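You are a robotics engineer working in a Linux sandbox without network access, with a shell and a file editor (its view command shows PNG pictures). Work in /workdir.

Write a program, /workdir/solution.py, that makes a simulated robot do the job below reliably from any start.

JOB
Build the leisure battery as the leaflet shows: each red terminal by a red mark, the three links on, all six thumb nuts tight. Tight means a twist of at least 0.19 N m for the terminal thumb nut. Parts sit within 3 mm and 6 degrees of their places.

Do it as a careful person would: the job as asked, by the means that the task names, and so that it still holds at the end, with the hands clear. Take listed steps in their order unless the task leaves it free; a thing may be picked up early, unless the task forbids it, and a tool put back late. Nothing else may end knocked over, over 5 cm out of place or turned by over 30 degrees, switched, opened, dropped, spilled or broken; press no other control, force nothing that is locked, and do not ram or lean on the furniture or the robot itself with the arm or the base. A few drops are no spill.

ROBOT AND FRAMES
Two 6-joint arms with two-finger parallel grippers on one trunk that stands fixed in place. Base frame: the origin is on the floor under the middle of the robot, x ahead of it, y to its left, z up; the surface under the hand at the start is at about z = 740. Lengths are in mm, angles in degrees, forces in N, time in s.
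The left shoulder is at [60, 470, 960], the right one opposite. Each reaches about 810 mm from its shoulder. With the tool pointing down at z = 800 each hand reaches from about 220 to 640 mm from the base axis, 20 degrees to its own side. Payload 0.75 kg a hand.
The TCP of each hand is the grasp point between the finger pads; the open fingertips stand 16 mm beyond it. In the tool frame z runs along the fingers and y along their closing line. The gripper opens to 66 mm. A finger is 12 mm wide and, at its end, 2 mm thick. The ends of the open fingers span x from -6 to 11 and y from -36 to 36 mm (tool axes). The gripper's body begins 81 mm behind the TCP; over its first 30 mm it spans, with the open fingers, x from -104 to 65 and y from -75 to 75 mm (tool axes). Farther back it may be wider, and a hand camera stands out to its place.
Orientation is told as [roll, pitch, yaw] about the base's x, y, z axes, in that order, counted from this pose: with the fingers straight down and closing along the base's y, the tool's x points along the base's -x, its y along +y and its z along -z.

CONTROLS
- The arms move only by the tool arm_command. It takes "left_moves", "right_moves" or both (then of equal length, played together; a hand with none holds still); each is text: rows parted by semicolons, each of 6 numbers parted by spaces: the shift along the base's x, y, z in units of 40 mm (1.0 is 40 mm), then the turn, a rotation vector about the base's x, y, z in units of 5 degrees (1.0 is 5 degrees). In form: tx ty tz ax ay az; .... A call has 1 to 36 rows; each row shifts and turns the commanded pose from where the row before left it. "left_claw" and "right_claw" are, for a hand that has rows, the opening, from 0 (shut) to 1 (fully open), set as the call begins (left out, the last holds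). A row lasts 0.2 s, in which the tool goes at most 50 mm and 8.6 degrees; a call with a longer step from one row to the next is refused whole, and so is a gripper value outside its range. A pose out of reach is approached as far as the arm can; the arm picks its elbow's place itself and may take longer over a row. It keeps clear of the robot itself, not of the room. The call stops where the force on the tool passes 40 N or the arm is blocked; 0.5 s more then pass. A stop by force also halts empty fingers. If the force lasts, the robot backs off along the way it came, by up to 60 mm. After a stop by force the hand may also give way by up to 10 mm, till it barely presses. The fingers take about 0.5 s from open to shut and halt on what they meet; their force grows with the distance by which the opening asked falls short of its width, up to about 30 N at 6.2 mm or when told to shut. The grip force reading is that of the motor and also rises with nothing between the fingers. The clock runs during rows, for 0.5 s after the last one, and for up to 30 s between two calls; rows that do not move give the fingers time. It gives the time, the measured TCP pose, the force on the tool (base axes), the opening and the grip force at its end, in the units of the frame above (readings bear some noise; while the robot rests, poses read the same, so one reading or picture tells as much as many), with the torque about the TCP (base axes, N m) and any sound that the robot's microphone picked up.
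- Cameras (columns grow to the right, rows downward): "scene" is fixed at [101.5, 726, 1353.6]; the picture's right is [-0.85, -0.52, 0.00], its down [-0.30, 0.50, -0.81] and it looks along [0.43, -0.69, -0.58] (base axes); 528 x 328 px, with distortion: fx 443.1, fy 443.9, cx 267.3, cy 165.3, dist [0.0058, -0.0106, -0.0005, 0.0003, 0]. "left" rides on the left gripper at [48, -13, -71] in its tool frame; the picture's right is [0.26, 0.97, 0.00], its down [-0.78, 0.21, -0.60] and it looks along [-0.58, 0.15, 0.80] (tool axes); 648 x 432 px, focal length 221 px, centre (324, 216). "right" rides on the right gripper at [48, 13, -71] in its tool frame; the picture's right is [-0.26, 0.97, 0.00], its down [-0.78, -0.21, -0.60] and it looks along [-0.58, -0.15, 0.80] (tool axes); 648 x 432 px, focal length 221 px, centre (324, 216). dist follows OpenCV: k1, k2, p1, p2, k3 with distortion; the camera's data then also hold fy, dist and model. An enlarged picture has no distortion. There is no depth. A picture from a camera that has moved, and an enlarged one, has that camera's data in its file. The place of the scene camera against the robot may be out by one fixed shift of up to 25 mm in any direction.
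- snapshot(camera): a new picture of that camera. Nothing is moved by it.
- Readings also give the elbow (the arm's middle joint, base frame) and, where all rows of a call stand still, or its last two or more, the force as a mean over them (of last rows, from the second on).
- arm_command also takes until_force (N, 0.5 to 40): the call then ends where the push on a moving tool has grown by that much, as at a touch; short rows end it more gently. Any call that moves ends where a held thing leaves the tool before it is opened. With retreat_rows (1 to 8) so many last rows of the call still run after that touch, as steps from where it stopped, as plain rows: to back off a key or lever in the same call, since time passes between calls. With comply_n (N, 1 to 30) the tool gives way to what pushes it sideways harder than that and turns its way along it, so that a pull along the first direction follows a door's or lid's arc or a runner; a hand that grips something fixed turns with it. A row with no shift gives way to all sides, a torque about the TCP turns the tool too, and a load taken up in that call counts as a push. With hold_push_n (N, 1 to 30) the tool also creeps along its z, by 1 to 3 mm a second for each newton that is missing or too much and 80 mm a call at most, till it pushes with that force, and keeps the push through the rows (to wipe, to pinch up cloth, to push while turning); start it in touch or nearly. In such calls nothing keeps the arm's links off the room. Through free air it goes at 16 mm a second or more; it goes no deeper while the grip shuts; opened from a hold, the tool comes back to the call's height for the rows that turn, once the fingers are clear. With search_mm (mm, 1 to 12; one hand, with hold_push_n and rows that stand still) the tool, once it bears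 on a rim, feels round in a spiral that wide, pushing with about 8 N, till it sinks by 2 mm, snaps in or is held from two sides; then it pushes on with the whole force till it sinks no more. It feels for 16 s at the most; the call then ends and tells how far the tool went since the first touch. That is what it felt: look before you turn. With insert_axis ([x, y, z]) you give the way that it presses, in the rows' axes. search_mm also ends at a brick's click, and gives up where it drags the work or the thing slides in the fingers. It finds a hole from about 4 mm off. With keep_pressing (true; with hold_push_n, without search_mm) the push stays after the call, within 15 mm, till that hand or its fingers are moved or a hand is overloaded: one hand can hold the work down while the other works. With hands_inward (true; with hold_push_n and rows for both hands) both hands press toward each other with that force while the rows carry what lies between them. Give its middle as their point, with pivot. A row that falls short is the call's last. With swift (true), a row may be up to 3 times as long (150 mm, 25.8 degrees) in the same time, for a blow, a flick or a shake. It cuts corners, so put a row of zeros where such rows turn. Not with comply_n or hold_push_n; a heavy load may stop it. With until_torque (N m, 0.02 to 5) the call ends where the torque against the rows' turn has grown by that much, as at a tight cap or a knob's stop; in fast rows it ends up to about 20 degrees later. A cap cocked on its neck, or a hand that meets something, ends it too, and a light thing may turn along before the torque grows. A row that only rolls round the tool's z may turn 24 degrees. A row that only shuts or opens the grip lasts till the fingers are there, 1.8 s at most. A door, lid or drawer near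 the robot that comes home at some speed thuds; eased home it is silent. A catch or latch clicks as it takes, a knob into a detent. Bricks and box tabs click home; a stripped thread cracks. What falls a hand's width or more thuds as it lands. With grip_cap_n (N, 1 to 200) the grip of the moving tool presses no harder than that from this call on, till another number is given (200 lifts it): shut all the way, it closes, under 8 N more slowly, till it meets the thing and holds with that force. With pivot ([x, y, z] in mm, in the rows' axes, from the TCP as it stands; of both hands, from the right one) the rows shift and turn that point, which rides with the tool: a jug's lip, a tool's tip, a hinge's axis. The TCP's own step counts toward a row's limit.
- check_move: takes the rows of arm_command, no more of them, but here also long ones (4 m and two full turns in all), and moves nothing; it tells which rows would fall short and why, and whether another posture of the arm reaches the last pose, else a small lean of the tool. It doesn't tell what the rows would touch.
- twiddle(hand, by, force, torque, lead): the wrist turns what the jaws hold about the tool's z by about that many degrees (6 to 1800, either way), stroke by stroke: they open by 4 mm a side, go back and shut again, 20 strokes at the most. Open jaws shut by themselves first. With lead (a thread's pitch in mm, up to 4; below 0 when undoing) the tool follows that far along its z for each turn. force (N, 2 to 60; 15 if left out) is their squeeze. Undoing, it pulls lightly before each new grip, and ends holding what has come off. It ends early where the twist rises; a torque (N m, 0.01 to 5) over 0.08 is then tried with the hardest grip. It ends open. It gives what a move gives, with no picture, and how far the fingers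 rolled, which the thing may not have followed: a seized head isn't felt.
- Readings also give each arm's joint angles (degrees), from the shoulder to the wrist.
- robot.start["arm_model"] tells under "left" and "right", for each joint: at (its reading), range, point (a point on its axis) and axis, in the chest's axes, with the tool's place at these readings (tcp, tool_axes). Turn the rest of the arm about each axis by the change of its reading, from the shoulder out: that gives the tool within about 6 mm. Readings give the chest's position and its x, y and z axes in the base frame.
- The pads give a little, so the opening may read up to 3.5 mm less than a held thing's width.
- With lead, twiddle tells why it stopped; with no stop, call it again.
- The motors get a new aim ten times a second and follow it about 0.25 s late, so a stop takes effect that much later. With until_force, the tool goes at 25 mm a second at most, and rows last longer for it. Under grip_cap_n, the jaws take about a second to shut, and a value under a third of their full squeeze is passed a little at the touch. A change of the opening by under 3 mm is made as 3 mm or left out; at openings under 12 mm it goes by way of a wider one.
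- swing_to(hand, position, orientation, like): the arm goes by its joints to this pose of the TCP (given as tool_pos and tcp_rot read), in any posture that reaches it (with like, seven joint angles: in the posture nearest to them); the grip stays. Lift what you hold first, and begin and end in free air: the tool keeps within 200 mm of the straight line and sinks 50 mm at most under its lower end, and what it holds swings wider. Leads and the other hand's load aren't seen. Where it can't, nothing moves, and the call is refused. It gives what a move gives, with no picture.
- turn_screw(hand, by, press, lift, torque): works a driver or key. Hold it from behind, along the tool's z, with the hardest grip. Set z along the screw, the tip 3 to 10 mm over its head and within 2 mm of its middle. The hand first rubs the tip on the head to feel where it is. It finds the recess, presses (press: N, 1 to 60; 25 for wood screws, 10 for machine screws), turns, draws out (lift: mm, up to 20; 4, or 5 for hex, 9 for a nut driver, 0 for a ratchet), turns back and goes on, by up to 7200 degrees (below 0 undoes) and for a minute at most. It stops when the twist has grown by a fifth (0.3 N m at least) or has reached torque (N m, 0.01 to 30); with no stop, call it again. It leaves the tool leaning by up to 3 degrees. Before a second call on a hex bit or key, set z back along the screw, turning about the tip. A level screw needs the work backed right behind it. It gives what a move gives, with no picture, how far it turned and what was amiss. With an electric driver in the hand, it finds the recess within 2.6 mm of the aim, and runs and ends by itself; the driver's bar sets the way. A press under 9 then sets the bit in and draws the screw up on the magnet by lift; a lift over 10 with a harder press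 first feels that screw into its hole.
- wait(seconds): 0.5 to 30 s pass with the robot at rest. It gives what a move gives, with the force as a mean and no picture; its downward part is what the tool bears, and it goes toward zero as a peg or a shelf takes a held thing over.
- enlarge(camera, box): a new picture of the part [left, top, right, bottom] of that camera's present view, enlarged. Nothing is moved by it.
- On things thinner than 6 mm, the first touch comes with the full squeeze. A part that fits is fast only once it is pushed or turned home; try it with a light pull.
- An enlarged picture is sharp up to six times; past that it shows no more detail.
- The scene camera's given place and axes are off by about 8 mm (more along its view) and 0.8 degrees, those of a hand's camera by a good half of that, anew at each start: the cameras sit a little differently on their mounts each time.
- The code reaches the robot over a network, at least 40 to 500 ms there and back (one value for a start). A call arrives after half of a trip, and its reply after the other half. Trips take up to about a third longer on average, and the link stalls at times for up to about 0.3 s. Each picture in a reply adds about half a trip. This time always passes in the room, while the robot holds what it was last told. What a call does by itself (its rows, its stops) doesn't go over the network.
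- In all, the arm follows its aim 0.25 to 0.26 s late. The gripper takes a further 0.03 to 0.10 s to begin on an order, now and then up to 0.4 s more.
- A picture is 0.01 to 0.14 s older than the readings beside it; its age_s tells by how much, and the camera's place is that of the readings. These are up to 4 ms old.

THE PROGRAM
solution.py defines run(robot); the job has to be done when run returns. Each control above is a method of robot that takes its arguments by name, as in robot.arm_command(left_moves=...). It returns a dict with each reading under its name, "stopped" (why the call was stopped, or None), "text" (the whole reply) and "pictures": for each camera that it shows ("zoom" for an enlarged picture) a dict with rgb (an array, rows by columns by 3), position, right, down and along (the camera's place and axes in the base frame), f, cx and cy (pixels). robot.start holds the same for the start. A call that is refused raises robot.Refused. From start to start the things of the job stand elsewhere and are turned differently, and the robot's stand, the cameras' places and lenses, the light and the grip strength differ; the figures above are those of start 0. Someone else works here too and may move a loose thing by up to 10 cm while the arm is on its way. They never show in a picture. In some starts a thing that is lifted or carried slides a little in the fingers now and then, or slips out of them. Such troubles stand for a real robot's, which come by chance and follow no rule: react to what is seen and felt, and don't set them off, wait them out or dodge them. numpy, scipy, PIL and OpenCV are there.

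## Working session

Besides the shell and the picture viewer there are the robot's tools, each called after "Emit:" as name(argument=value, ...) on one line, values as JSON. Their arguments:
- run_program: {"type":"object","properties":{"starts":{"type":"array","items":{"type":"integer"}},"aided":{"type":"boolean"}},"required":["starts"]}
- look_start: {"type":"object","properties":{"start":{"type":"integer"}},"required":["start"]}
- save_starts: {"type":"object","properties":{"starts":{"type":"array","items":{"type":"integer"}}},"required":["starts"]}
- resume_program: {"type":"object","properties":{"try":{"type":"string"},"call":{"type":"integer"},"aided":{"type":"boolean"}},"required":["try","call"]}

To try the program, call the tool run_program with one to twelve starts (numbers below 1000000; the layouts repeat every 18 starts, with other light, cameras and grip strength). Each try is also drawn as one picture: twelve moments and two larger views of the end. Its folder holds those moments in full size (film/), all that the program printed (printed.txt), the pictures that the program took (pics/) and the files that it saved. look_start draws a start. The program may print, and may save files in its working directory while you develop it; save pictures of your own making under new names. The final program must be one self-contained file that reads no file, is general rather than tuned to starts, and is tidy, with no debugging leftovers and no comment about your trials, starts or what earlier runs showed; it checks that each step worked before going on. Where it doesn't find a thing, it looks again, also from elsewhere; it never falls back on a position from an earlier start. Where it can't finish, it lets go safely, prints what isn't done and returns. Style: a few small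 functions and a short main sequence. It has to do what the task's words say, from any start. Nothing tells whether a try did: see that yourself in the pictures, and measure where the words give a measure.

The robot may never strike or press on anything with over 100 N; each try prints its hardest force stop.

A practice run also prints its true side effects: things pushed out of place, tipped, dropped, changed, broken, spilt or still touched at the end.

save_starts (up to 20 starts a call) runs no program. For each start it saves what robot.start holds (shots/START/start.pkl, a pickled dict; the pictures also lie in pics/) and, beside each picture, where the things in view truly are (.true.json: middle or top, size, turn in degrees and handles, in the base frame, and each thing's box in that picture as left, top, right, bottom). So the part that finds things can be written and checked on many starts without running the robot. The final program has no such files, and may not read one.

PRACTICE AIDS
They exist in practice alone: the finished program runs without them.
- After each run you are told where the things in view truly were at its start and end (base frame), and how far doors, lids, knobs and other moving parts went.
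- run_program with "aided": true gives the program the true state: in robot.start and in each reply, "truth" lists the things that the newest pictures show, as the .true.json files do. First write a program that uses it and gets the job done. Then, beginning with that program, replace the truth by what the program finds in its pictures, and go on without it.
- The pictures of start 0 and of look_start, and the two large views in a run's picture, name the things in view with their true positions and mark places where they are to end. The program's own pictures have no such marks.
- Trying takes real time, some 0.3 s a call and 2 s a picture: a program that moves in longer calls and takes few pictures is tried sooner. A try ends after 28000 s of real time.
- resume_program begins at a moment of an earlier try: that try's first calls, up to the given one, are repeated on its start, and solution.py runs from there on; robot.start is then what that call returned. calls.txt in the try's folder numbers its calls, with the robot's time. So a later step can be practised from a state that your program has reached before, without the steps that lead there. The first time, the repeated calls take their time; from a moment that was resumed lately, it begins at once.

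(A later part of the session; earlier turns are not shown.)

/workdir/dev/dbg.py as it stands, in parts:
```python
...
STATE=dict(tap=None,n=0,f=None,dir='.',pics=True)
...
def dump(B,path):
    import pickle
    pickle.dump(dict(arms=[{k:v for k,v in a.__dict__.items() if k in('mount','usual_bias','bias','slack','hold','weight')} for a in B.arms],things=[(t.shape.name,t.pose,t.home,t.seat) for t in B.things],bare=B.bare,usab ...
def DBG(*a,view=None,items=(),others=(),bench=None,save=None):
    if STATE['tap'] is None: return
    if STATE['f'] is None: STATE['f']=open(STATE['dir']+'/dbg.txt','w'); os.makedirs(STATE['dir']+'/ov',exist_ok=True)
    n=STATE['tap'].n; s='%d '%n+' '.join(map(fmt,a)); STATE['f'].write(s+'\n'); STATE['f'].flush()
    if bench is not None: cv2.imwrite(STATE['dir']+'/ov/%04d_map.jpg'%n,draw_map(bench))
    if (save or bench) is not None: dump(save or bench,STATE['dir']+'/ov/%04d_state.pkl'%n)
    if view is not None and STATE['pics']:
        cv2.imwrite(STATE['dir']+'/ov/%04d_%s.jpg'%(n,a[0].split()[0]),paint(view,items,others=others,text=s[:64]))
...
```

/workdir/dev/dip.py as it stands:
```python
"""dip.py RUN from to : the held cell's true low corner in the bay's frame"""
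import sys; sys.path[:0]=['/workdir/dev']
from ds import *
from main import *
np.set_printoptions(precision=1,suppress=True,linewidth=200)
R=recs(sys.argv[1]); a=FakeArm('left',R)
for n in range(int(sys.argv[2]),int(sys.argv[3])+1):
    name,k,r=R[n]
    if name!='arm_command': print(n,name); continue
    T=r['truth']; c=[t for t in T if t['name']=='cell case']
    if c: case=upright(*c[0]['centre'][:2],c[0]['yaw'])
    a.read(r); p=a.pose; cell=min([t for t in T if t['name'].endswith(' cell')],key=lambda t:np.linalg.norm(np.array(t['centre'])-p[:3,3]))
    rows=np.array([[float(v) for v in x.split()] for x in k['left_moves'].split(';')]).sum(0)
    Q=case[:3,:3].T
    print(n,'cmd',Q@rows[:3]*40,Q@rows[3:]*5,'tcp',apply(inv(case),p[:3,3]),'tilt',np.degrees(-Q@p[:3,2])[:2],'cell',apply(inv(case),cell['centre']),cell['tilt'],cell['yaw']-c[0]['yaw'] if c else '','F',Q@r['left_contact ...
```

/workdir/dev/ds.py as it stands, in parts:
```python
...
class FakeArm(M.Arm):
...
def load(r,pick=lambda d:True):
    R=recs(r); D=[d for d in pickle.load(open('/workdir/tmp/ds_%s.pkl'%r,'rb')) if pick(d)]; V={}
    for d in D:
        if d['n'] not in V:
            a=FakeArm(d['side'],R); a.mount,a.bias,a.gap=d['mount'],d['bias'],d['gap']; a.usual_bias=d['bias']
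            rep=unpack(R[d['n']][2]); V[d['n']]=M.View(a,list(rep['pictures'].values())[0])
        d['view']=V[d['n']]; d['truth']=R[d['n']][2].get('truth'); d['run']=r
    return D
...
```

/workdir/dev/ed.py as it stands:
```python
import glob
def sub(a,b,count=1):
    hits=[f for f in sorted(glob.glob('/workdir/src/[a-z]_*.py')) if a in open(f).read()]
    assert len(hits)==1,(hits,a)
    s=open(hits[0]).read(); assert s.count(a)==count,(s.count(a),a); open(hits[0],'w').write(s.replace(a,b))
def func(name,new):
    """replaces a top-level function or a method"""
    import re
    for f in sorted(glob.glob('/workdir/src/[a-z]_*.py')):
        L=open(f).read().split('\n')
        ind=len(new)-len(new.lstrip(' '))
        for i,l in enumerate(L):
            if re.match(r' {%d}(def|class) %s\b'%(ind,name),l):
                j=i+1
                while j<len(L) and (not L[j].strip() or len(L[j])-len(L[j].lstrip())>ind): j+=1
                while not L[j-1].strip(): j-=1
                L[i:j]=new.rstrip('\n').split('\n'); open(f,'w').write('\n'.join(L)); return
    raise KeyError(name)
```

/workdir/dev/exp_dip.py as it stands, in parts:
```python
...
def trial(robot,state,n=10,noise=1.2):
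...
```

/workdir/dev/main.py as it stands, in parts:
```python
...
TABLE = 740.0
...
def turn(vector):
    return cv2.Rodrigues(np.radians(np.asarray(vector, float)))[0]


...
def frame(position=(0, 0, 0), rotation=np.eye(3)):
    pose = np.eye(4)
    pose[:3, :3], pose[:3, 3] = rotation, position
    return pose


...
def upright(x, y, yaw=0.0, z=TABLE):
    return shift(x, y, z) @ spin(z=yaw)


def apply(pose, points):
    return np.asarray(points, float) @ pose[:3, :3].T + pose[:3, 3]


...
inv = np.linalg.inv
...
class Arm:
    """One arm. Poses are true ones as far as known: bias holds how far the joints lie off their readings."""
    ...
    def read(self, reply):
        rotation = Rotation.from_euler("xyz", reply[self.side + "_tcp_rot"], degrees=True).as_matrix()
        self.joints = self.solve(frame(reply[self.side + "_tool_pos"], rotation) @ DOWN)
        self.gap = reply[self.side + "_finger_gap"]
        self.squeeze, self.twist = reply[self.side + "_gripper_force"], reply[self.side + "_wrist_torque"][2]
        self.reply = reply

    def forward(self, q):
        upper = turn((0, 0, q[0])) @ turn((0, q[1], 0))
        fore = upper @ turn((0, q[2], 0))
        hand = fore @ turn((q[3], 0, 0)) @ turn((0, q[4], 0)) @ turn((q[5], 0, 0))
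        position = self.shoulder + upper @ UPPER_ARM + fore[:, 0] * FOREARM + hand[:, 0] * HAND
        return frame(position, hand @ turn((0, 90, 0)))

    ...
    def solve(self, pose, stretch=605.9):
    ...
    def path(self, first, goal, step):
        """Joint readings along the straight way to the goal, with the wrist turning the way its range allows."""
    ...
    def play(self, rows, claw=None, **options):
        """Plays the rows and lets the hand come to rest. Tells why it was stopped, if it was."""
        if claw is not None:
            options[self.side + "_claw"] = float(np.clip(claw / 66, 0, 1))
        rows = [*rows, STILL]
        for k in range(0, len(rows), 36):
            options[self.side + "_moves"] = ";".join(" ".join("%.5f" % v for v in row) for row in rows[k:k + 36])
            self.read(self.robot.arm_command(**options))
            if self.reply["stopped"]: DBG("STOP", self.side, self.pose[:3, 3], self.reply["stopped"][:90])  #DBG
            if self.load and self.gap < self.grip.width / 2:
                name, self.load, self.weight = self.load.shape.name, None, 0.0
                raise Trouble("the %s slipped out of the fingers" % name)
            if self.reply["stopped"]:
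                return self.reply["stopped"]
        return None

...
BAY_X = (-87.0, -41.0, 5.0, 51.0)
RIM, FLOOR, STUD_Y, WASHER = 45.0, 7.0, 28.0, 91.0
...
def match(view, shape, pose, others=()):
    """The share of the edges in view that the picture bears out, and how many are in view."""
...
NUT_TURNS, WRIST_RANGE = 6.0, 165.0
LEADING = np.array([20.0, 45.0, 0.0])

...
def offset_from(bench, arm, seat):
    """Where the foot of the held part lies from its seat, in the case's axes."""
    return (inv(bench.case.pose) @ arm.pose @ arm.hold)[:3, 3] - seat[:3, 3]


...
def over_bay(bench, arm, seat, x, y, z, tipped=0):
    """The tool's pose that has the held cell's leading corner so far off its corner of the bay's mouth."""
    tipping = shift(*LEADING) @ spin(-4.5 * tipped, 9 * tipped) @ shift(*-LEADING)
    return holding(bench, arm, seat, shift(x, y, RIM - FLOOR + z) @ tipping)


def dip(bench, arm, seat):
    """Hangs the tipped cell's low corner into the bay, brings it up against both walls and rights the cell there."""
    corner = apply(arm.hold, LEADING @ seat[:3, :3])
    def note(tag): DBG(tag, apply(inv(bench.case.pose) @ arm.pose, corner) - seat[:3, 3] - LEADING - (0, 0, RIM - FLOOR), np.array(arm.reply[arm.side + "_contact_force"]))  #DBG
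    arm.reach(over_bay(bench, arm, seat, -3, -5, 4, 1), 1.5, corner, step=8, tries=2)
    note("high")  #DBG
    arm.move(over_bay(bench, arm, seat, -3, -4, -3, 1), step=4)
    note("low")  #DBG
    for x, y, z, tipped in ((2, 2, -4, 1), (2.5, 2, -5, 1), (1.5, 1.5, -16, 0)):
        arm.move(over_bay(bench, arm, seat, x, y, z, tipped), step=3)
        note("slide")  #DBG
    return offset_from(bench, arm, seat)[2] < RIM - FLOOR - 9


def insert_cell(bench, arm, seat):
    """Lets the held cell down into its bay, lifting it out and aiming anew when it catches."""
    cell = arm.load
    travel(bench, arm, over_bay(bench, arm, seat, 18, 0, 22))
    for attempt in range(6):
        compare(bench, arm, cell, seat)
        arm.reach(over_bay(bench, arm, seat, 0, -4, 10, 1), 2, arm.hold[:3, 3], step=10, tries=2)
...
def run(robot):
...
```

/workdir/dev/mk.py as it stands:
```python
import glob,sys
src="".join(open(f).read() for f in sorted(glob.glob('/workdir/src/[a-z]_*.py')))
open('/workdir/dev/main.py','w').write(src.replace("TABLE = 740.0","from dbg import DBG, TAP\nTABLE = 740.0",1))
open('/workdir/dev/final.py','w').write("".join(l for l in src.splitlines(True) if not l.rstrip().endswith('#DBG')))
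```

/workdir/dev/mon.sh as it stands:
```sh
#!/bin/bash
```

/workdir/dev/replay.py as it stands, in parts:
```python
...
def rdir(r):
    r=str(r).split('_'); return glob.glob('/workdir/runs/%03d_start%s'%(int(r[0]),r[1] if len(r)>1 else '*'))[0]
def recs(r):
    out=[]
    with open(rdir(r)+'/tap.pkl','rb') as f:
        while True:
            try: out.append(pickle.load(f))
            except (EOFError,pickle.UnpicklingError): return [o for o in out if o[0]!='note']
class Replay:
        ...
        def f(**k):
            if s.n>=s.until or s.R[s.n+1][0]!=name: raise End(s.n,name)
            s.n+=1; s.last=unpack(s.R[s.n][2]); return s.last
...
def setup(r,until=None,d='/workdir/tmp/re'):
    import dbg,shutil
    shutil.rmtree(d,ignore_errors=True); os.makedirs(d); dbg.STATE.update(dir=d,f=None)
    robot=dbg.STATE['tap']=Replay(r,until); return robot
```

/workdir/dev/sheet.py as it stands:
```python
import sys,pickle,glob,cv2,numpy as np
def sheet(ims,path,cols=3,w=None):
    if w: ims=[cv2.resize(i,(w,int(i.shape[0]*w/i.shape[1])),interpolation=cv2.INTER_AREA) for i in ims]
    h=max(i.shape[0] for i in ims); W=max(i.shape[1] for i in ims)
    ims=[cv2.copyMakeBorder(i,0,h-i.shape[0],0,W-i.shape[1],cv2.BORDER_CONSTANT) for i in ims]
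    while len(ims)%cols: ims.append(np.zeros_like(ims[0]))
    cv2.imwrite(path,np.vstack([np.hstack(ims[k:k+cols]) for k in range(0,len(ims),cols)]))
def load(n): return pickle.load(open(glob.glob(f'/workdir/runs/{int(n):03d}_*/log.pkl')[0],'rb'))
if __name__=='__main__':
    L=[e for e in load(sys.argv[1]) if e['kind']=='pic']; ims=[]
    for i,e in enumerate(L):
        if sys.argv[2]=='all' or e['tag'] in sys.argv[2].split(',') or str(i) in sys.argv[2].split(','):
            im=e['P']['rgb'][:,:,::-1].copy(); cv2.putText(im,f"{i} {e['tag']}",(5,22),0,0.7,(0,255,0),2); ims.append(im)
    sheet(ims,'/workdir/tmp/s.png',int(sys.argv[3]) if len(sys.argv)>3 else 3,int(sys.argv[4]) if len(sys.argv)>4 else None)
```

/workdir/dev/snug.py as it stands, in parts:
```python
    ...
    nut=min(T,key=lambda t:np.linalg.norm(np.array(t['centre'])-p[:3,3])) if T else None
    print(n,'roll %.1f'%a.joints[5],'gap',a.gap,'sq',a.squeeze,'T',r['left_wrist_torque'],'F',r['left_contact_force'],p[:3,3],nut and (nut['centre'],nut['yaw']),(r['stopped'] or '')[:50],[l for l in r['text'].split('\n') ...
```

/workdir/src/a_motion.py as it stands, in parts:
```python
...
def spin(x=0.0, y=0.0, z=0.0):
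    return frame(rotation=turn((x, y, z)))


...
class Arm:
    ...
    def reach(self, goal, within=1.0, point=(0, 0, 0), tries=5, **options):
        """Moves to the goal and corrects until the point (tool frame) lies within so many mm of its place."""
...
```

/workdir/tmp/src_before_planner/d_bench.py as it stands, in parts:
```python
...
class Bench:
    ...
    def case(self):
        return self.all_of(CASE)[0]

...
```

```bash
cd /workdir/dev; cat ds.py | head -50; sed -i "s/'tilt',np.degrees(-Q@p\[:3,2\])\[:2\]/'tilt',np.degrees(-Q@p[:3,2])[:2],'yaw %.1f'%yaw_of(inv(case)@p@DOWN),'Tz',r['left_wrist_torque'][2]/" dip.py; python3 dip.py 38_101 292 323 | cut -c1-230
```

```text
import pickle,sys
from replay import *
import main as M, dbg
class FakeArm(M.Arm):
    def __init__(s,side,R):
        class Rb: start=R[0][2]
        super().__init__(Rb,side)
def load(r,pick=lambda d:True):
    R=recs(r); D=[d for d in pickle.load(open('/workdir/tmp/ds_%s.pkl'%r,'rb')) if pick(d)]; V={}
    for d in D:
        if d['n'] not in V:
            a=FakeArm(d['side'],R); a.mount,a.bias,a.gap=d['mount'],d['bias'],d['gap']; a.usual_bias=d['bias']
            rep=unpack(R[d['n']][2]); V[d['n']]=M.View(a,list(rep['pictures'].values())[0])
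        d['view']=V[d['n']]; d['truth']=R[d['n']][2].get('truth'); d['run']=r
    return D
def renew(s):
    for t in (M.LINK,M.NUT,*M.CELLS):
        if t.name==s.name: return t
    n=len(M.CASE.edges); parts=[(M.CASE,np.eye(4))]; nb=2
    while n<len(s.edges):
        k=int(np.argmin(abs(np.array(M.BAY_X)-s.edges[n:n+46,0].mean()))); parts.append(M.STEPS[k]); n+=(178,182,182,178)[k]; nb+=4
    j=M.joined(parts); j.blocks=np.vstack([j.blocks,s.blocks[nb:]]); return j
292 enlarge
293 cmd [-4.  -5.4  6.3] [-0.6 -0.7 -0.2] tcp [ 62.8   5.4 150. ] tilt [9.9 2.9] yaw 90.8 Tz 0.0 cell [ 56.   -1.9 103. ] 10 180.0 F [10.8  2.9 -6.2] case [255.0, 54.0, 764.0]
294 cmd [0.  0.6 3.8] [ 0.7 -0.3 -0.3] tcp [ 61.9   6.3 151.4] tilt [9.5 2.4] yaw 90.6 Tz -0.05 cell [ 55.1  -0.8 105. ] 9 180.0 F [12.2  3.8 -6.6] case [255.0, 54.0, 764.0]
295 cmd [  3.6   0.8 -17.1] [-0.8  0.7  0.1] tcp [ 64.8   5.8 150.9] tilt [8.9 2.6] yaw 90.6 Tz 0.0 cell [ 59.   -2.2 104. ] 9 180.0 F [-9.5 -3.  -5.7] case [255.0, 54.0, 764.0]
296 cmd [ 0.6  8.3 -4.5] [0.2 1.3 0.1] tcp [ 67.   12.2 146.8] tilt [9.9 2.6] yaw 90.6 Tz 0.01 cell [ 59.6   4.8 100. ] 10 180.0 F [-9.7 -3.1 -6.3] case [255.0, 54.0, 764.0]
297 cmd [ 2.8 -0.2 -3.9] [-0.1 -0.7  0.1] tcp [ 69.4  10.8 146.2] tilt [9.7 2.5] yaw 90.8 Tz 0.13 cell [62.5  3.6 99. ] 10 181.0 F [-5.3 -2.8  0.7] case [255.0, 54.0, 764.0]
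298 cmd [-14.2  -8.5  -4.3] [  4.9 -10.6  -0.9] tcp [ 56.6   7.1 143.3] tilt [-1.4 -2.4] yaw 89.6 Tz 0.01 cell [58.6  3.9 96. ] 1 182.0 F [3.3 0.1 6.7] case [255.0, 54.0, 764.0]
299 cmd [-2.9 -4.9 22.2] [-0.7  1.6  0.5] tcp [ 49.7   2.3 151.7] tilt [ 1.3 -1.3] yaw 90.1 Tz -0.01 cell [ 50.   -2.4 104. ] 1 182.0 F [-2.7 -0.9 -8.2] case [255.0, 54.0, 764.0]
300 cmd [ 2.8  0.5 10.1] [ 0.6 -0.9 -0.2] tcp [ 53.1   1.9 157.9] tilt [ 1.  -1.7] yaw 90.0 Tz -0.01 cell [ 53.   -2.6 111. ] 1 182.0 F [-1.6 -0.5 -8.4] case [255.0, 54.0, 764.0]
301 enlarge
302 cmd [  8.3   5.7 -16. ] [-4.9  9.4 -2.1] tcp [ 63.5   5.6 154.2] tilt [8.8 2.5] yaw 87.7 Tz -0.02 cell [ 57.  -2. 107.] 9 179.0 F [-7.  -2.5 -6.9] case [255.0, 54.0, 764.0]
303 cmd [1.5 2.2 4.2] [ 0.9 -0.2  0.8] tcp [ 64.5   7.2 156.5] tilt [8.6 2. ] yaw 88.4 Tz 0.03 cell [ 58.2  -0.1 110. ] 9 180.0 F [-1.8 -0.4 -5.6] case [255.0, 54.0, 764.0]
304 enlarge
305 cmd [-1.  -3.   8.7] [ 0.1 -1.5 -1.1] tcp [ 64.5   7.3 153.9] tilt [8.5 2.1] yaw 88.0 Tz 0.01 cell [ 58.2  -0.1 107. ] 9 180.0 F [10.7  3.6 -5.2] case [255.0, 54.0, 764.0]
306 cmd [-0.8 -3.1 -0.9] [-0.1  0.1 -0.3] tcp [ 63.    3.8 149.8] tilt [8.9 2.1] yaw 87.5 Tz 0.0 cell [ 57.  -3. 103.] 9 179.0 F [11.6  2.9 -6.5] case [255.0, 54.0, 764.0]
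307 cmd [ -1.9   5.6 -18.4] [-0.5  1.3  0.8] tcp [ 62.9   7.4 148.6] tilt [8.4 2. ] yaw 87.8 Tz -0.05 cell [ 57.2   0.  102. ] 9 180.0 F [ 2.4  0.7 -4.6] case [255.0, 54.0, 764.0]
308 cmd [6.4 5.8 0.1] [-0.1  0.1 -0. ] tcp [ 67.4  13.7 148.2] tilt [8.5 2.2] yaw 88.0 Tz 0.0 cell [ 61.7   5.6 101. ] 9 180.0 F [-8.7 -2.2 -6.2] case [255.0, 54.0, 764.0]
309 cmd [ 3.4 -2.4 -4.8] [ 0.4 -0.3 -0.2] tcp [ 69.5  13.1 147. ] tilt [8.3 2.1] yaw 88.1 Tz 0.04 cell [ 63.8   6.5 100. ] 8 180.0 F [-7.  -2.9 -2.9] case [255.0, 54.0, 764.0]
310 cmd [-15.9  -8.9  -6.6] [  4.7 -10.   -0.8] tcp [ 55.6   9.3 143. ] tilt [-1.7 -3.1] yaw 87.5 Tz 0.02 cell [57.7  6.  96. ] 2 182.0 F [2.5 2.  7.7] case [255.0, 54.0, 764.0]
311 cmd [-1.5 -7.9 22.2] [-1.2  0.9 -0.1] tcp [ 50.5  -3.8 147.8] tilt [ 0.6 -1.4] yaw 87.0 Tz -0.03 cell [ 51.5  -8.5 101. ] 0 182.0 F [-0.8 -0.5 -7.2] case [255.0, 54.0, 764.0]
312 cmd [ 0.5 10.8 13.8] [ 1.3 -1.   0.4] tcp [ 51.4   3.  154.7] tilt [ 0.2 -2. ] yaw 87.4 Tz 0.0 cell [ 52.2  -0.5 108. ] 0 183.0 F [ 4.3  1.2 -8.7] case [255.0, 54.0, 764.0]
313 enlarge
314 cmd [ 10.5   1.  -13. ] [-5.5 10.9 -2.7] tcp [ 63.9   5.6 160.1] tilt [8.8 2.3] yaw 85.1 Tz -0.01 cell [ 58.   -2.1 114. ] 9 180.0 F [-9.  -3.1 -6.4] case [255.0, 54.0, 764.0]
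315 enlarge
316 cmd [-1.1  0.2  5.1] [ 0.5 -1.8 -0.2] tcp [ 63.3   6.  151.9] tilt [8.7 2.3] yaw 84.6 Tz -0.04 cell [ 57.1  -1.  106. ] 9 179.0 F [ 9.4  3.  -6.2] case [255.0, 54.0, 764.0]
317 cmd [-0.2  0.9 -5.7] [ 0.1 -0.2  0.6] tcp [ 63.2   6.1 145.8] tilt [8.4 2.2] yaw 84.8 Tz -0.04 cell [57.1 -1.  99. ] 9 180.0 F [10.6  3.2 -6.6] case [255.0, 54.0, 764.0]
318 cmd [  4.3   7.2 -12.2] [-0.3  1.5 -0.2] tcp [ 67.4  13.7 147.6] tilt [8.4 2.3] yaw 84.8 Tz -0.02 cell [ 61.8   6.6 101. ] 9 180.0 F [-8.8 -3.3 -5.7] case [255.0, 54.0, 764.0]
319 cmd [ 0.8 -3.2 -7.2] [0.2 0.3 0.2] tcp [ 70.2  12.5 146. ] tilt [8.2 1.8] yaw 85.3 Tz 0.02 cell [64.8  6.4 99. ] 8 181.0 F [-3.6 -2.4 -1.8] case [255.0, 54.0, 764.0]
320 cmd [-14.7  -7.8  -2.7] [  4.4 -10.5  -1.3] tcp [ 54.3   8.1 143. ] tilt [-2.1 -2.7] yaw 84.0 Tz -0.01 cell [57.7  5.  96. ] 2 183.0 F [3.6 1.1 8.6] case [255.0, 54.0, 764.0]
321 cmd [-0.6 -6.6 22.3] [-1.   1.1  0.4] tcp [ 49.1  -1.4 149. ] tilt [ 0.4 -1.3] yaw 84.0 Tz -0.01 cell [ 49.7  -5.4 102. ] 1 183.0 F [-2.4 -0.9 -8.3] case [255.0, 54.0, 764.0]
322 cmd [ 1.9  7.3 12.6] [ 1.1 -0.9  0.4] tcp [ 52.6   3.3 158.3] tilt [-0.1 -1.9] yaw 84.3 Tz -0.02 cell [ 54.1  -0.7 111. ] 0 183.0 F [-0.5  0.5 -8.6] case [255.0, 54.0, 764.0]
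323 enlarge
```

```bash
cd /workdir/dev; cat > dips.py <<'E'
"""dips.py RUN... : every dip, estimated corner at each stage, and estimate minus truth at 'high'"""
import sys,re,glob; sys.path[:0]=['/workdir/dev']
from ds import *
from main import *
np.set_printoptions(precision=1,suppress=True,linewidth=220,formatter={'float':lambda v:'%4.1f'%v})
def vec(s): return np.array([float(v) for v in s.split()])
rows=[]
for d in sorted(sum((glob.glob('/workdir/runs/%03d_start%s'%(int(a.split('_')[0]),(a.split('_')+['*'])[1])) for a in sys.argv[1:] if a[0]!='-'),[])):
    key=d.split('/')[-1].replace('start',''); R=None; cur=None
    for l in open(d+'/dbg.txt'):
        m=re.match(r'(\d+) (high|low|slide) \[([^\]]*)\]',l)
        if not m: continue
        R=R or recs(key); n=int(m[1])
        if m[2]=='high':
            T=R[n][2]['truth']; c=[t for t in T if t['name']=='cell case'][0]; case=upright(*c['centre'][:2],c['yaw'])
            cell=max([t for t in T if t['name'].endswith(' cell')],key=lambda t:t['centre'][2]); q=apply(inv(case),cell['centre'])
            bay=min(BAY_X,key=lambda x:abs(x+5-q[0])); h=49 if 'link' in cell['name'] else 51
            true=q+turn(TIP)@(20,45,-h)-(bay+20,45,45) if 'TIP' in globals() else q+turn((-4.5,9,0))@(20,45,-h)-(bay+20,45,45)
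            cur=[key,n,BAY_X.index(bay),np.hypot(cell['centre'][0]-60,cell['centre'][1]-470),vec(m[3])-true]; rows.append(cur)
        cur.append(vec(m[3]))
for r in rows:
    ok=r[-1][2]<-7
    if '-v' in sys.argv: print(r[0],r[1],r[2],'%.0f'%r[3],'OK ' if ok else 'BAD',*r[4:])
by={}
for r in rows: by.setdefault((r[0],r[2]),[]).append(r)
for k,v in by.items(): print(*k,'r%.0f'%v[0][3],''.join('+' if r[-1][2]<-7 else '-' for r in v)[:8].ljust(8),'est-true',np.mean([r[4] for r in v],0),*[np.mean([r[i] for r in v],0) for i in range(6,len(v[0])-1)])
E
python3 dips.py 38
```

```text
038_101 0 r381 +        est-true [-1.4 -1.3 -0.0] [-4.1 -5.2 -3.0] [-1.2  0.6 -4.6] [ 3.6  4.5 -5.1]
038_101 1 r426 -+       est-true [-0.1  0.5 -0.0] [-3.0 -2.9 -3.6] [ 0.7  1.0 -2.5] [ 2.5  1.3 -2.5]
038_101 2 r471 -----+   est-true [-2.9 -0.3  0.1] [-1.9 -3.5 -1.8] [ 2.0  1.5 -1.2] [ 5.0  1.6 -3.3]
038_101 3 r511 -------- est-true [ 0.3  0.7 -1.0] [-2.1 -3.7 -1.6] [ 2.1  2.0 -1.3] [ 4.3  1.1 -3.1]
038_102 0 r386 +        est-true [-1.1  0.8 -0.7] [-2.6 -3.6 -3.0] [ 0.4  1.2 -3.6] [ 1.1  2.8 -6.1]
038_102 1 r422 +        est-true [ 0.3 -1.4 -0.5] [-2.0 -4.4 -2.9] [-0.1  1.2 -3.3] [ 0.8  4.9 -5.2]
038_102 2 r459 -+       est-true [-1.7 -1.8  0.6] [-2.2 -3.1 -0.2] [ 1.1  1.1 -1.4] [ 2.1  3.5 -2.9]
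038_102 3 r497 ----+    est-true [-1.4 -0.4  0.6] [-1.5 -3.9  0.8] [ 0.5  1.7 -1.2] [ 3.6  0.5 -2.2]
038_103 0 r442 +        est-true [ 1.9  0.7 -1.5] [-1.5 -2.7 -2.5] [-0.2  0.0 -3.5] [ 1.6  4.6 -4.9]
038_103 1 r453 +        est-true [ 0.6  1.8 -1.5] [-1.9 -2.8 -1.5] [ 1.9  0.4 -3.6] [ 1.6  2.2 -5.2]
038_103 2 r469 +        est-true [-0.3  2.1 -0.8] [-5.1 -0.2  1.0] [ 0.6 -1.1 -5.2] [ 2.3  5.2 -5.4]
038_103 3 r488 -+       est-true [ 0.4  1.1 -0.5] [-3.7 -2.4 -2.0] [ 1.4  1.4 -2.5] [ 1.5  2.7 -4.0]
038_104 0 r428 +        est-true [-0.0 -0.8 -0.2] [-4.1 -3.7 -3.6] [-0.7 -0.6 -4.5] [-0.1  0.6 -4.1]
038_104 1 r452 +        est-true [-0.2 -0.3  0.2] [-3.2 -5.7 -2.6] [-0.9  1.0 -5.0] [ 0.6  1.6 -2.4]
038_104 2 r481 +        est-true [-1.4 -0.5  0.4] [-3.8 -4.2 -2.9] [-1.6 -1.3 -4.8] [-0.8 -0.9 -4.7]
038_104 3 r512 -+       est-true [-1.2 -1.3  0.0] [-4.0 -3.1 -5.4] [ 1.6  0.3 -1.7] [ 1.5 -1.9 -3.0]
038_105 0 r441 +        est-true [-1.3 -1.5 -0.6] [-3.6 -4.7 -3.2] [-0.7  0.5 -3.7] [ 0.6  2.4 -3.3]
038_105 1 r408 ---+     est-true [-0.8 -1.2 -0.6] [-3.5 -4.2 -3.4] [ 0.5  0.1 -2.1] [ 1.2 -1.1 -2.5]
038_105 2 r380 ---+     est-true [-1.5 -1.1 -0.5] [-3.7 -4.2 -4.1] [ 0.7  0.5 -1.7] [ 1.6 -1.4 -3.0]
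038_105 3 r353 -------- est-true [-2.0 -0.4  0.1] [-3.5 -4.3 -4.0] [ 0.9  0.4 -1.6] [ 1.9 -0.9 -3.6]
038_106 0 r382 +        est-true [ 0.1 -1.0  0.1] [-4.2 -3.8 -3.9] [-0.9  0.7 -4.0] [ 0.4  1.9 -5.4]
038_106 1 r424 -------- est-true [-0.4 -0.5 -0.7] [-2.1 -3.6 -2.5] [ 1.1  0.5 -2.4] [ 3.6  0.3 -2.9]
038_106 2 r464 +        est-true [-1.0  1.3 -0.0] [-1.0 -4.0 -2.3] [-0.1  1.1 -3.2] [ 1.7  2.2 -5.2]
038_106 3 r505 -+       est-true [-0.2  2.1 -0.3] [-0.8 -2.8 -3.1] [ 1.6  0.8 -2.5] [ 3.0  3.0 -2.4]
038_107 0 r474 +        est-true [ 0.4  1.2 -0.8] [-4.7  0.4  0.9] [ 1.1 -1.5 -4.3] [ 1.4  2.2 -5.5]
038_107 1 r444 +        est-true [ 1.5  0.8 -1.6] [-2.3 -4.3 -3.7] [ 2.6  1.4 -4.2] [ 2.3  1.6 -5.2]
038_107 2 r416 +        est-true [ 1.1  1.7 -1.1] [-3.9 -5.4 -1.8] [ 2.4  1.7 -3.5] [ 1.8  1.4 -5.7]
038_107 3 r388 +        est-true [ 0.9  0.1 -1.0] [-3.9 -3.3 -2.0] [ 2.1  0.9 -3.8] [ 1.4  2.5 -4.8]
038_108 0 r428 ++-++++  est-true [ 0.7  0.5 -0.8] [-2.7 -3.8 -3.4] [ 0.4  1.1 -4.4] [ 1.1  1.5 -4.1]
038_109 0 r493 +        est-true [ 0.5  0.4 -0.1] [-1.9 -5.0 -3.4] [-0.3  2.4 -3.5] [-0.3  2.6 -3.9]
038_109 1 r478 +        est-true [ 0.4  2.2 -0.5] [-4.2 -5.8 -2.1] [ 0.4  0.4 -4.0] [ 0.1  2.2 -4.1]
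038_109 2 r466 +        est-true [-0.8 -0.0 -0.3] [-4.8 -3.2 -3.4] [-0.7  0.7 -3.6] [-0.7  0.8 -3.6]
038_109 3 r453 +        est-true [ 0.3  0.4  2.0] [-4.9 -4.6 -1.6] [ 0.1 -0.9 -2.8] [ 0.5  0.6 -4.5]
038_110 0 r430 -+       est-true [-0.1 -0.1 -0.9] [-3.2 -2.4 -2.1] [ 0.6  0.9 -3.0] [ 1.8  2.2 -5.1]
038_110 1 r450 ---+     est-true [ 0.1 -0.4 -0.9] [-3.0 -3.0 -1.8] [ 1.4  1.1 -2.6] [ 3.8  2.9 -3.0]
038_110 2 r470 -+       est-true [-0.5  0.6 -1.2] [-0.2 -3.1 -0.4] [ 0.1  1.4 -2.6] [ 1.6  3.6 -3.4]
038_110 3 r499 ---+     est-true [-0.8 -0.8 -0.5] [-2.0 -1.3 -0.3] [ 1.3  1.0 -1.8] [ 3.3  2.8 -1.6]
038_111 0 r455 +        est-true [ 0.9  1.2 -0.9] [-3.1 -3.1 -1.0] [ 1.1  0.5 -3.3] [ 2.1  2.5 -5.8]
038_111 1 r469 -+       est-true [ 1.1 -0.2 -1.4] [-2.6 -3.5 -1.5] [ 0.2  1.0 -2.9] [ 1.4  3.1 -2.7]
038_111 2 r486 +        est-true [-0.1 -0.6 -0.8] [-2.1 -2.1 -0.1] [-0.6  0.9 -3.2] [ 0.5  3.0 -5.5]
038_111 3 r507 +        est-true [ 0.1 -1.4  0.1] [-2.2 -2.3 -0.9] [ 0.6  0.8 -2.5] [ 1.0  2.5 -4.2]
```

```bash
cd /workdir/dev; cat data.py fit2.py
```

```text
import sys,pickle,glob,cv2,numpy as np
sys.path[:0]=['/workdir/dev','/workdir/src']
from tap import unpack
from sheet import sheet
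np.set_printoptions(precision=2, suppress=True, linewidth=170)
def recs(d):
    out=[]
    with open(d+'/tap.pkl','rb') as f:
        while True:
            try: out.append(pickle.load(f))
            except (EOFError,pickle.UnpicklingError): return out
SETS=sorted(glob.glob('/workdir/runs/01[01]_*'),key=lambda d:int(d.split('start')[1]))
def shots(d):
    R=recs(d); out=[]; note=None
    for name,k,r in R:
        if name=='note' and k['tag'] in('survey','close'): note=k
        if name in('snapshot','enlarge'):
            out.append(dict(note,P=list(unpack(r)['pictures'].values())[0],zoom=name=='enlarge'))
    return R[0][2],out,R[-1][1]['things']
from main import *
import time
class Fake:
    def __init__(s,start): s.start=start
NAMES={'cell case':CASE,'minus end cell':MINUS_CELL,'link cell':LINK_CELL,'plus end cell':PLUS_CELL,'copper cell link':LINK,'terminal thumb nut':NUT}
def views(d,verbose=False):
    st,S,T=shots(d); arms={s:Arm(Fake(st),s) for s in('left','right')}
    for s in S: s['v']=View(arms[s['side']],s['P'])
    for side,A in arms.items():
        q=calibrate(A,[s['v'] for s in S if s['side']==side and not s['zoom'] and s['tag']=='survey'])
        if verbose: print(d[-8:],side,'%.2f'%q,A.mount[:3,3]-A.told_mount[:3,3],turn_of(A.mount[:3,:3]@A.told_mount[:3,:3].T))
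    for s in S: s['v'].refresh()
    return arms,S,[(NAMES[t['name']],upright(*t['centre'][:2],t['yaw'])) for t in T if t['name'] in NAMES]
def paint(v,items=(),k=1,others=(),mask=False,text=None):
    im=np.clip(v.rgb[:,:,::-1]*255,0,255).astype(np.uint8)
    if mask: im[v.clear==0]=im[v.clear==0]//2+np.array([60,0,60],np.uint8)
    im=cv2.resize(im,None,fx=k,fy=k,interpolation=cv2.INTER_CUBIC)
    for shape,pose,*lab in items:
        e=shape.edges[v.visible(shape,pose,others)]
        if not len(e): continue
        _,_,off,st=seek_edges(v,e,pose,1.0); U=v.pixels(apply(pose,e[:,:3]))
        for u,o,s in zip(U,off,st):
            cv2.circle(im,tuple(np.round(((u+0.5)*k-0.5)*4).astype(int).tolist()),4,(0,255,0) if abs(o)<1.8 and s>0.03 else (255,0,255),-1,cv2.LINE_AA,2)
        if lab: cv2.putText(im,lab[0],tuple((U.mean(0)*k+10).astype(int).tolist()),0,0.5,(255,0,0),1)
    if text: cv2.putText(im,text,(4,18),0,0.6,(0,0,0),3); cv2.putText(im,text,(4,18),0,0.6,(0,255,255),1)
    return im
from fit0 import *
def mount(side):
    s=1 if side=='right' else -1
    a=np.array([-0.5770,-0.1525*s,0.8023]); a/=np.linalg.norm(a); r=np.array([-0.2555*s,0.9668,0.]); r-=a*(a@r); r/=np.linalg.norm(r)
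    return pose([48,13*s,-71],np.array([r,np.cross(a,r),a]).T)
FING=dict(xa=6,xc=-6,z=16,t=1.6,ox=11,oy=12,ix=-9,iy=0,y0=0)
def line(a,b,nrm,n,m0=0.1,m1=0.9):
    a,b=np.array(a,float),np.array(b,float); d=(b-a)/np.linalg.norm(b-a)
    return [(a+(b-a)*t,d,nrm,'dark') for t in np.linspace(m0,m1,n)]
def fing_model(p,gap):
    p={**FING,**p}; E=[]
    for s in (1,-1):
        g=gap/2+p['y0']; A=(p['xa'],s*g,p['z']); B=(p['xa'],s*(g+p['t']),p['z']); C=(p['xc'],s*g,p['z'])
        E+=line(A,C,(0,s*0.7,-0.7),8,0.15,0.85)+line(B,(p['ox'],s*(g+p['oy']),-10),(-1,0,0),14,0.08,1)+line(C,(p['ix'],s*(g+p['iy']),-10),(0,s,0),14,0.08,1)
        E+=line(A,B,(0,0,-1),2,0.4,0.6)
    return pack(E)
if __name__=='__main__':
    L=[e for e in load(6) if e['kind']=='pic']
    P=L[1]['P']
    def ray(u): return mount('right')[:3,:3]@np.array([(u[0]+.5-P['cx'])/P['f'],(u[1]+.5-P['cy'])/P['f'],1])
    o=mount('right')[:3,3]
    def tri(us,s):
        A=[];b=[]
        for u,g in zip(us,(66,50,33,16)):
            d=ray(u); d/=np.linalg.norm(d); Q=np.eye(3)-np.outer(d,d); A.append(Q); b.append(Q@(o-[0,s*g/2,0]))
        return np.linalg.lstsq(np.vstack(A),np.concatenate(b),rcond=None)[0]
    print('A-',tri([(113,154),(158,143),(208,131),(259,118)],-1),'B-',tri([(106,155),(150,144),(201,131),(250,119)],-1),'C-',tri([(139,201),(182,192),(229,181),(277,168)],-1))
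    print('A+',tri([(523,51),(470,64),(413,78),(358,92)],1),'C+',tri([(527,112),(475,123),(424,137),(371,149)],1))
    sets=[('right',[(e['P'],e['gap']) for e in L[:8]]),('left',[(e['P'],e['gap']) for e in [e for e in load(5) if e['kind']=='pic'][:8]])]
    for i in range(1,18):
        s=pickle.load(open(f'/workdir/shots/{i}/start.pkl','rb'))
        for side in('left','right'): sets.append((side,[(s['pictures'][side],66)]))
    Cs=[[chans(P['rgb']) for P,g in V] for _,V in sets]
    Ts=[]
    for (side,V),C in zip(sets,Cs):
        best=None; M=fing_model({},66); P=V[0][0]; T0=np.linalg.inv(mount(side))
        sc=[]
        for d in np.mgrid[-9:10:1.5,-9:10:1.5,-9:10:3].reshape(3,-1).T:
            T=pose(d,np.eye(3))@T0; u=proj(P,tr(T,M[0]+M[2]*0.9)); v=proj(P,tr(T,M[0]-M[2]*0.9))
            f=lambda u:np.log(0.05+map_coordinates(C[0]['lum'],[u[:,1],u[:,0]],order=1))
            sc.append((np.clip(f(v)-f(u),-0.5,0.7).sum(),T))
        Ts.append(max(sc,key=lambda x:x[0])[1])
    keys=['xa','xc','t','ox','oy','ix','iy','y0']; v=np.array([FING[k] for k in keys],float)
    for rng in (5,3,2,2):
        p=dict(zip(keys,v))
        obs=[[search(P,c,T,fing_model(p,g),rng*P['f']/221*0.8) for (P,g),c in zip(V,C)] for (_,V),C,T in zip(sets,Cs,Ts)]
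        def f(x):
            p=dict(zip(keys,x[:len(v)])); X={g:fing_model(p,g)[0] for g in (66,50,33,16)}; out=[]
            for i,((side,V),T,O) in enumerate(zip(sets,Ts,obs)):
                T=upd(T,x[len(v)+6*i:len(v)+6*i+6])
                for (P,g),(q,n,ok) in zip(V,O): out.append(((proj(P,tr(T,X[g]))-q)*n).sum(1)[ok])
                D=T@mount(side); out.append(np.r_[D[:3,3]/3,rv(D[:3,:3])/0.3]*0.15)
            return np.concatenate(out)
        r=least_squares(f,np.r_[v,np.zeros(6*len(sets))],loss='cauchy',f_scale=0.4,max_nfev=12)
        Ts=[upd(T,r.x[len(v)+6*i:len(v)+6*i+6]) for i,T in enumerate(Ts)]; v=r.x[:len(v)]
        print(dict(zip(keys,np.round(v,2).tolist())),np.median(abs(r.fun)))
    D=np.array([np.r_[np.linalg.inv(T)[:3,3]-mount(s)[:3,3],rv((T@mount(s))[:3,:3])] for (s,_),T in zip(sets,Ts)]); print(D[:12],D.mean(0),D.std(0))
    p=dict(zip(keys,v))
    sheet([draw(sets[i][1][j][0],Ts[i],fing_model(p,sets[i][1][j][1]),1 if j else 2)[(0 if j else 250):(432 if j else 682),(0 if j else 324):(648 if j else 972)] for i,j in((0,1),(0,7),(1,1),(1,7),(2,0),(5,0))],'/workdir/tmp/s.png',3)
```

```bash
cd /workdir/dev; cat > fric.py <<'E'
import sys,glob,pickle; sys.path[:0]=['/workdir/dev']
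from ds import *
from main import *
out={}
for d in sorted(glob.glob('/workdir/runs/%s_start*'%sys.argv[1])):
    key=d.split('/')[-1].replace('start',''); R=recs(key); a=FakeArm('left',R); cmd=a.forward(a.joints); q0=a.joints; c0=q0; rows=[]; seg=0
    tags={}
    for l in open(d+'/dbg.txt'):
        w=l.split(); tags.setdefault(int(w[0]),w[1])
    for n,(name,k,r) in enumerate(R):
        if name!='arm_command' or 'left_moves' not in k: continue
        M=np.array([[float(v) for v in x.split()] for x in k['left_moves'].split(';')])
        for m in M: cmd=frame(cmd[:3,3]+m[:3]*40,turn(m[3:]*5)@cmd[:3,:3])
        a.read(r); q=a.joints
        if r['stopped']: cmd=a.forward(q); seg+=1
        c=a.solve(cmd)
        rows.append(np.r_[n,seg,len(M),r['left_finger_gap'],r['left_gripper_force'],q,c,q0,c0,r['left_contact_force'],a.forward(q)[2,3]]); q0,c0=q,c
    out[key]=(np.array(rows),tags)
pickle.dump(out,open('/workdir/tmp/fric.pkl','wb'))
E
python3 fric.py 038; cat > fric2.py <<'E'
import pickle,numpy as np,cv2
from scipy.optimize import least_squares
np.set_printoptions(precision=2,suppress=True,linewidth=200)
D=pickle.load(open('/workdir/tmp/fric.pkl','rb'))
for key,(A,tags) in D.items():
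    A=A[A[:,1]==0]; n=A[:,0]; q,c,q0,c0=A[:,5:11],A[:,11:17],A[:,17:23],A[:,23:29]
    tag=np.array([tags.get(int(k),'') for k in n]); load=((A[:,3]>14)&(A[:,3]<16.6)&(A[:,4]>15))*1.0
    ok=np.isin(tag,['reach','high'])&(A[:,2]<12)
    up,fo,ha=np.cos(np.radians([q[:,1]-79,q[:,1]+q[:,2],q[:,1]+q[:,2]+q[:,4]])); res=[]
    for j in range(5):
        s=np.sign(q[:,j]-q0[:,j]); m=ok&(abs(q[:,j]-q0[:,j])>0.12)
        X=np.c_[s,s*load,np.ones(len(s)),up,fo,ha,load*up,load*fo,load*ha][m]; y=(c-q)[m,j]
        r=least_squares(lambda p:np.r_[X@p-y,0.02*p[1:]],np.zeros(9),loss='soft_l1',f_scale=0.05)
        res.append('%.2f %+.2f (%.2f)'%(r.x[0],r.x[1],np.median(abs(r.fun[:-8]))*1.48))
    print(key,ok.sum(),' | '.join(res))
E
python3 fric2.py
```

```text
038_100 15 0.15 -0.46 (0.06) | 1.12 -0.11 (0.12) | 0.08 -0.68 (0.32) | 0.00 -0.57 (0.01) | -0.10 -0.93 (0.28)
038_101 21 0.05 -0.03 (0.08) | 0.93 -0.07 (0.11) | 0.48 +0.03 (0.15) | -0.16 +0.25 (0.31) | 1.43 -1.23 (0.18)
038_102 37 0.17 +0.04 (0.09) | 0.97 +0.13 (0.09) | 0.47 +0.23 (0.27) | 0.07 +0.04 (0.33) | 0.28 +0.07 (0.12)
038_103 9 -0.24 -0.00 (0.00) | 0.71 +0.19 (0.09) | 6.89 +0.00 (0.12) | 0.09 -0.00 (0.09) | 15.96 -0.75 (0.05)
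038_104 75 0.16 +0.01 (0.13) | 0.62 +0.55 (0.37) | 0.22 +0.19 (0.50) | 0.20 -0.10 (0.22) | 0.11 +0.16 (0.52)
038_105 28 0.13 +0.36 (0.10) | 0.73 -0.99 (0.28) | 0.58 +0.70 (0.23) | 0.08 +0.68 (0.20) | 0.34 +1.67 (0.28)
038_106 142 0.14 -0.02 (0.12) | 1.13 -0.14 (0.41) | 0.34 +0.24 (0.48) | 0.14 -0.01 (0.16) | 0.19 -0.01 (0.49)
038_107 16 5.26 -5.14 (0.06) | 2.87 -1.95 (0.07) | 0.49 +1.94 (0.05) | 0.04 +0.92 (0.10) | -0.89 +2.88 (0.09)
038_108 20 0.13 -0.02 (0.04) | 0.92 -0.01 (0.17) | 0.18 -0.17 (0.18) | 0.12 -0.08 (0.08) | 0.14 +0.01 (0.19)
038_109 35 0.10 -0.01 (0.06) | 0.45 +0.54 (0.11) | 0.24 +0.26 (0.19) | 0.11 +0.06 (0.08) | -0.03 +0.20 (0.17)
038_110 146 0.10 -0.04 (0.17) | 0.87 +0.19 (0.27) | 0.39 +0.09 (0.44) | -0.00 +0.12 (0.43) | 0.24 -0.05 (0.47)
038_111 98 0.11 +0.04 (0.17) | 0.82 +0.23 (0.16) | 0.36 +0.08 (0.34) | 0.22 -0.06 (0.68) | 0.10 -0.01 (0.42)
```

```bash
cd /workdir/dev; cat collect.py; mkdir -p /workdir/tmp/m38; cp main.py /workdir/tmp/m38/main.py; cat > moves.py <<'E'
"""moves.py RUN_start maindir : replays and logs each move"""
import sys,pickle,os; os.environ['OMP_NUM_THREADS']='1'; sys.path[:0]=[sys.argv[2],'/workdir/dev']
import main as M
import replay,dbg,numpy as np,cv2
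cv2.setNumThreads(1)
robot=replay.setup(sys.argv[1],d='/workdir/tmp/re_'+sys.argv[1]); dbg.STATE['pics']=False; L=[]
old=M.Arm.move
def move(s,*goals,step=35.0,weight=None,claw=None):
    import inspect
    d=dict(side=s.side,q0=s.joints.copy(),s0=s.slack.copy(),w0=s.weight,goal=s.solve(goals[-1],M.STRETCH)-s.bias,ng=len(goals),step=step,by=[f.function for f in inspect.stack(0)[1:4]],load=s.load and s.load.shape.name)
    r=old(s,*goals,step=step,weight=weight,claw=claw)
    d.update(q=s.joints.copy(),s1=s.slack.copy(),w=s.weight,n=robot.n,stopped=r,F=s.reply[s.side+'_contact_force']); L.append(d); return r
M.Arm.move=move
try: M.run(robot)
except replay.End as e: print('end',e)
pickle.dump(L,open('/workdir/tmp/moves_%s.pkl'%sys.argv[1],'wb')); print(sys.argv[1],robot.n,len(L))
E
time (for s in 101 102 103 104 105 106 107 108 109 110 111; do echo 38_$s; done | timeout 570 xargs -P2 -I{} python3 moves.py {} /workdir/tmp/m38 2>&1 | grep -v Looking)
```

```text
"""collect.py RUN_start ... : replays and stores every track() call with the truth -> tmp/ds_RUN_start.pkl"""
import sys,pickle,copy
from replay import *
import dbg, main
for r in sys.argv[1:]:
    robot=setup(r,d='/workdir/tmp/re_'+r); dbg.STATE['pics']=False; out=[]
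    track0=main.track
    def track(view,shape,guess,others=(),lean=2.5,height=8.0):
        s=track0(view,shape,guess,others,lean,height)
        out.append(dict(n=robot.n,caller=sys._getframe(1).f_code.co_name,side=view.arm.side,mount=view.arm.mount,bias=view.arm.bias.copy(),camera=view.camera.copy(),
            shape=shape,guess=guess,others=list(others),lean=lean,height=height,pose=s.pose,share=s.share,count=s.count,gap=view.gap))
        return s
    main.track=track
    try: main.run(robot)
    except End as e: print('end',e)
    main.track=track0
    pickle.dump(out,open('/workdir/tmp/ds_%s.pkl'%r,'wb')); print(r,robot.n,len(robot.R),len(out))
The battery is built.
38_102 1239 775
Not done: plus cell, link, link, link, nut, nut, nut, nut, nut, nut
38_101 961 695
The battery is built.
38_104 880 515
real	9m30.037s
user	10m11.603s
sys	0m1.355s
```

```bash
cd /workdir/dev; pkill -f moves.py; (for s in 105 106 110 111 109 103; do echo 38_$s; done | nohup nice xargs -P1 -I{} python3 moves.py {} /workdir/tmp/m38 > /workdir/tmp/moves.log 2>&1 &) ; cat > fric3.py <<'E'
import pickle,numpy as np,glob
np.set_printoptions(precision=2,suppress=True,linewidth=200)
for f in sorted(glob.glob('/workdir/tmp/moves_*.pkl')):
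    L=[d for d in pickle.load(open(f,'rb')) if d['side']=='left' and d['ng']==1 and not d['stopped'] and d['w']==d['w0']]
    for w in (0,1):
        S=[d for d in L if d['w']==w and d['by'][0]=='reach' and abs(d['goal']-d['q0']).max()<8]
        q0,q,g,s0,s1=(np.array([d[k] for d in S]) for k in('q0','q','goal','s0','s1'))
        e=(q-g)*np.sign(g-q0); res=[]
        for j in range(6):
            rev=(abs(s1-s0)[:,j]>1.9)&(abs(g-q0)[:,j]>0.3); same=(abs(s1-s0)[:,j]<0.1)&(abs(g-q0)[:,j]>0.2)
            res.append('%+.2f(%.2f) %+.2f(%.2f)'%(np.median(e[rev,j]),e[rev,j].std(),np.median(e[same,j]),e[same,j].std()))
        print(f[-10:-4],w,'%3d'%len(S),' | '.join(res))
E
python3 fric3.py 2>/dev/null
```

```text
38_101 0  38 +0.10(0.00) +0.28(0.00) | -0.01(0.15) +0.01(0.16) | +0.04(0.18) +0.10(0.25) | +0.39(0.15) +0.02(0.00) | +0.12(0.17) +0.13(0.25) | +0.16(0.21) -0.19(0.00)
38_101 1 201 +0.14(0.08) +0.18(0.21) | -0.33(0.24) -0.45(0.41) | -0.37(0.66) +0.23(0.34) | +0.27(0.18) +0.07(0.23) | -0.10(0.46) +0.27(0.28) | +0.25(0.22) +0.19(0.24)
38_102 0 179 +0.14(0.17) -0.01(0.13) | -0.05(0.30) +0.03(0.18) | +0.09(0.30) +0.03(0.32) | +0.20(0.18) +0.01(0.21) | +0.24(0.26) -0.03(0.34) | +0.20(0.25) +0.17(0.22)
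38_102 1  34 +0.12(0.16) -0.06(0.00) | -0.26(0.23) -0.46(0.41) | -0.28(0.52) +0.17(0.26) | +0.22(0.08) +0.35(0.00) | -0.06(0.51) +0.26(0.26) | +0.29(0.23) -0.08(0.24)
38_104 0 125 +0.06(0.13) +0.03(0.12) | +0.22(0.31) +0.03(0.22) | +0.25(0.36) +0.08(0.32) | +0.08(0.17) +0.04(0.13) | +0.11(0.23) -0.02(0.32) | +0.11(0.21) -0.04(0.19)
38_104 1  14 +0.02(0.08) +0.08(0.00) | -0.17(0.00) +0.12(0.14) | +0.01(0.31) +0.08(0.24) | +0.17(0.02) +0.12(0.00) | +0.09(0.25) +0.06(0.22) | +0.07(0.20) +0.09(0.27)
```

```bash
cd /workdir/dev; cat > e1.py <<'E'
from ed import *
sub("spin(-4.5 * tipped, 9 * tipped)","spin(*TIPPED * tipped)")
sub("LEADING = np.array([20.0, 45.0, 0.0])","LEADING, TIPPED = np.array([20.0, 45.0, 0.0]), np.array([-5.5, 9.0, 0.0])")
func('dip','''def dip(bench, arm, seat):
    """Hangs the tipped cell's low corner into the bay, brings it up against one wall, lets it down onto the rim,
    slides it to the other wall and rights the cell there. Tells if it went in."""
    corner = apply(arm.hold, LEADING @ seat[:3, :3])
    def note(tag): DBG(tag, apply(inv(bench.case.pose) @ arm.pose, corner) - seat[:3, 3] - LEADING - (0, 0, RIM - FLOOR), np.array(arm.reply[arm.side + "_contact_force"]))  #DBG
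    arm.reach(over_bay(bench, arm, seat, -3.5, -5, 4, 1), 1.5, corner, step=8, tries=2)
    note("high")  #DBG
    for x, y, z, deep_enough in ((-3.5, -4, -3.5, -2.2), (-3.5, 2, -4.5, 0), (-3, 2, -7, -4.5), (2, 2, -7.5, -4)):
        for _ in range(3):
            arm.move(over_bay(bench, arm, seat, x, y, z, 1), step=3)
            if apply(arm.pose, corner)[2] < TABLE + RIM + deep_enough:
                break
            note("again")  #DBG
        else:
            return False
        note("slide")  #DBG
    arm.move(over_bay(bench, arm, seat, 1.5, 1.5, -18), step=3)
    note("slide")  #DBG
    return offset_from(bench, arm, seat)[2] < RIM - FLOOR - 10
''')
E
python3 e1.py; python3 mk.py; cd ..; ls runs/038_start101/ov/*state* runs/038_start105/ov/*state*; cat > solution.py <<'E'
import sys; sys.path[:0]=['/workdir/dev']
from exp_dip import *
def run(robot): trial(robot,'/workdir/runs/038_start101/ov/0278_state.pkl',10,1.0)
E
```

```text
runs/038_start101/ov/0028_state.pkl
runs/038_start101/ov/0149_state.pkl
runs/038_start101/ov/0193_state.pkl
runs/038_start101/ov/0278_state.pkl
runs/038_start101/ov/0395_state.pkl
runs/038_start101/ov/0512_state.pkl
runs/038_start101/ov/0632_state.pkl
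runs/038_start101/ov/0751_state.pkl
runs/038_start101/ov/0868_state.pkl
runs/038_start105/ov/0028_state.pkl
runs/038_start105/ov/0136_state.pkl
runs/038_start105/ov/0163_state.pkl
runs/038_start105/ov/0224_state.pkl
runs/038_start105/ov/0293_state.pkl
runs/038_start105/ov/0412_state.pkl
runs/038_start105/ov/0535_state.pkl
runs/038_start105/ov/0653_state.pkl
runs/038_start105/ov/0776_state.pkl
```

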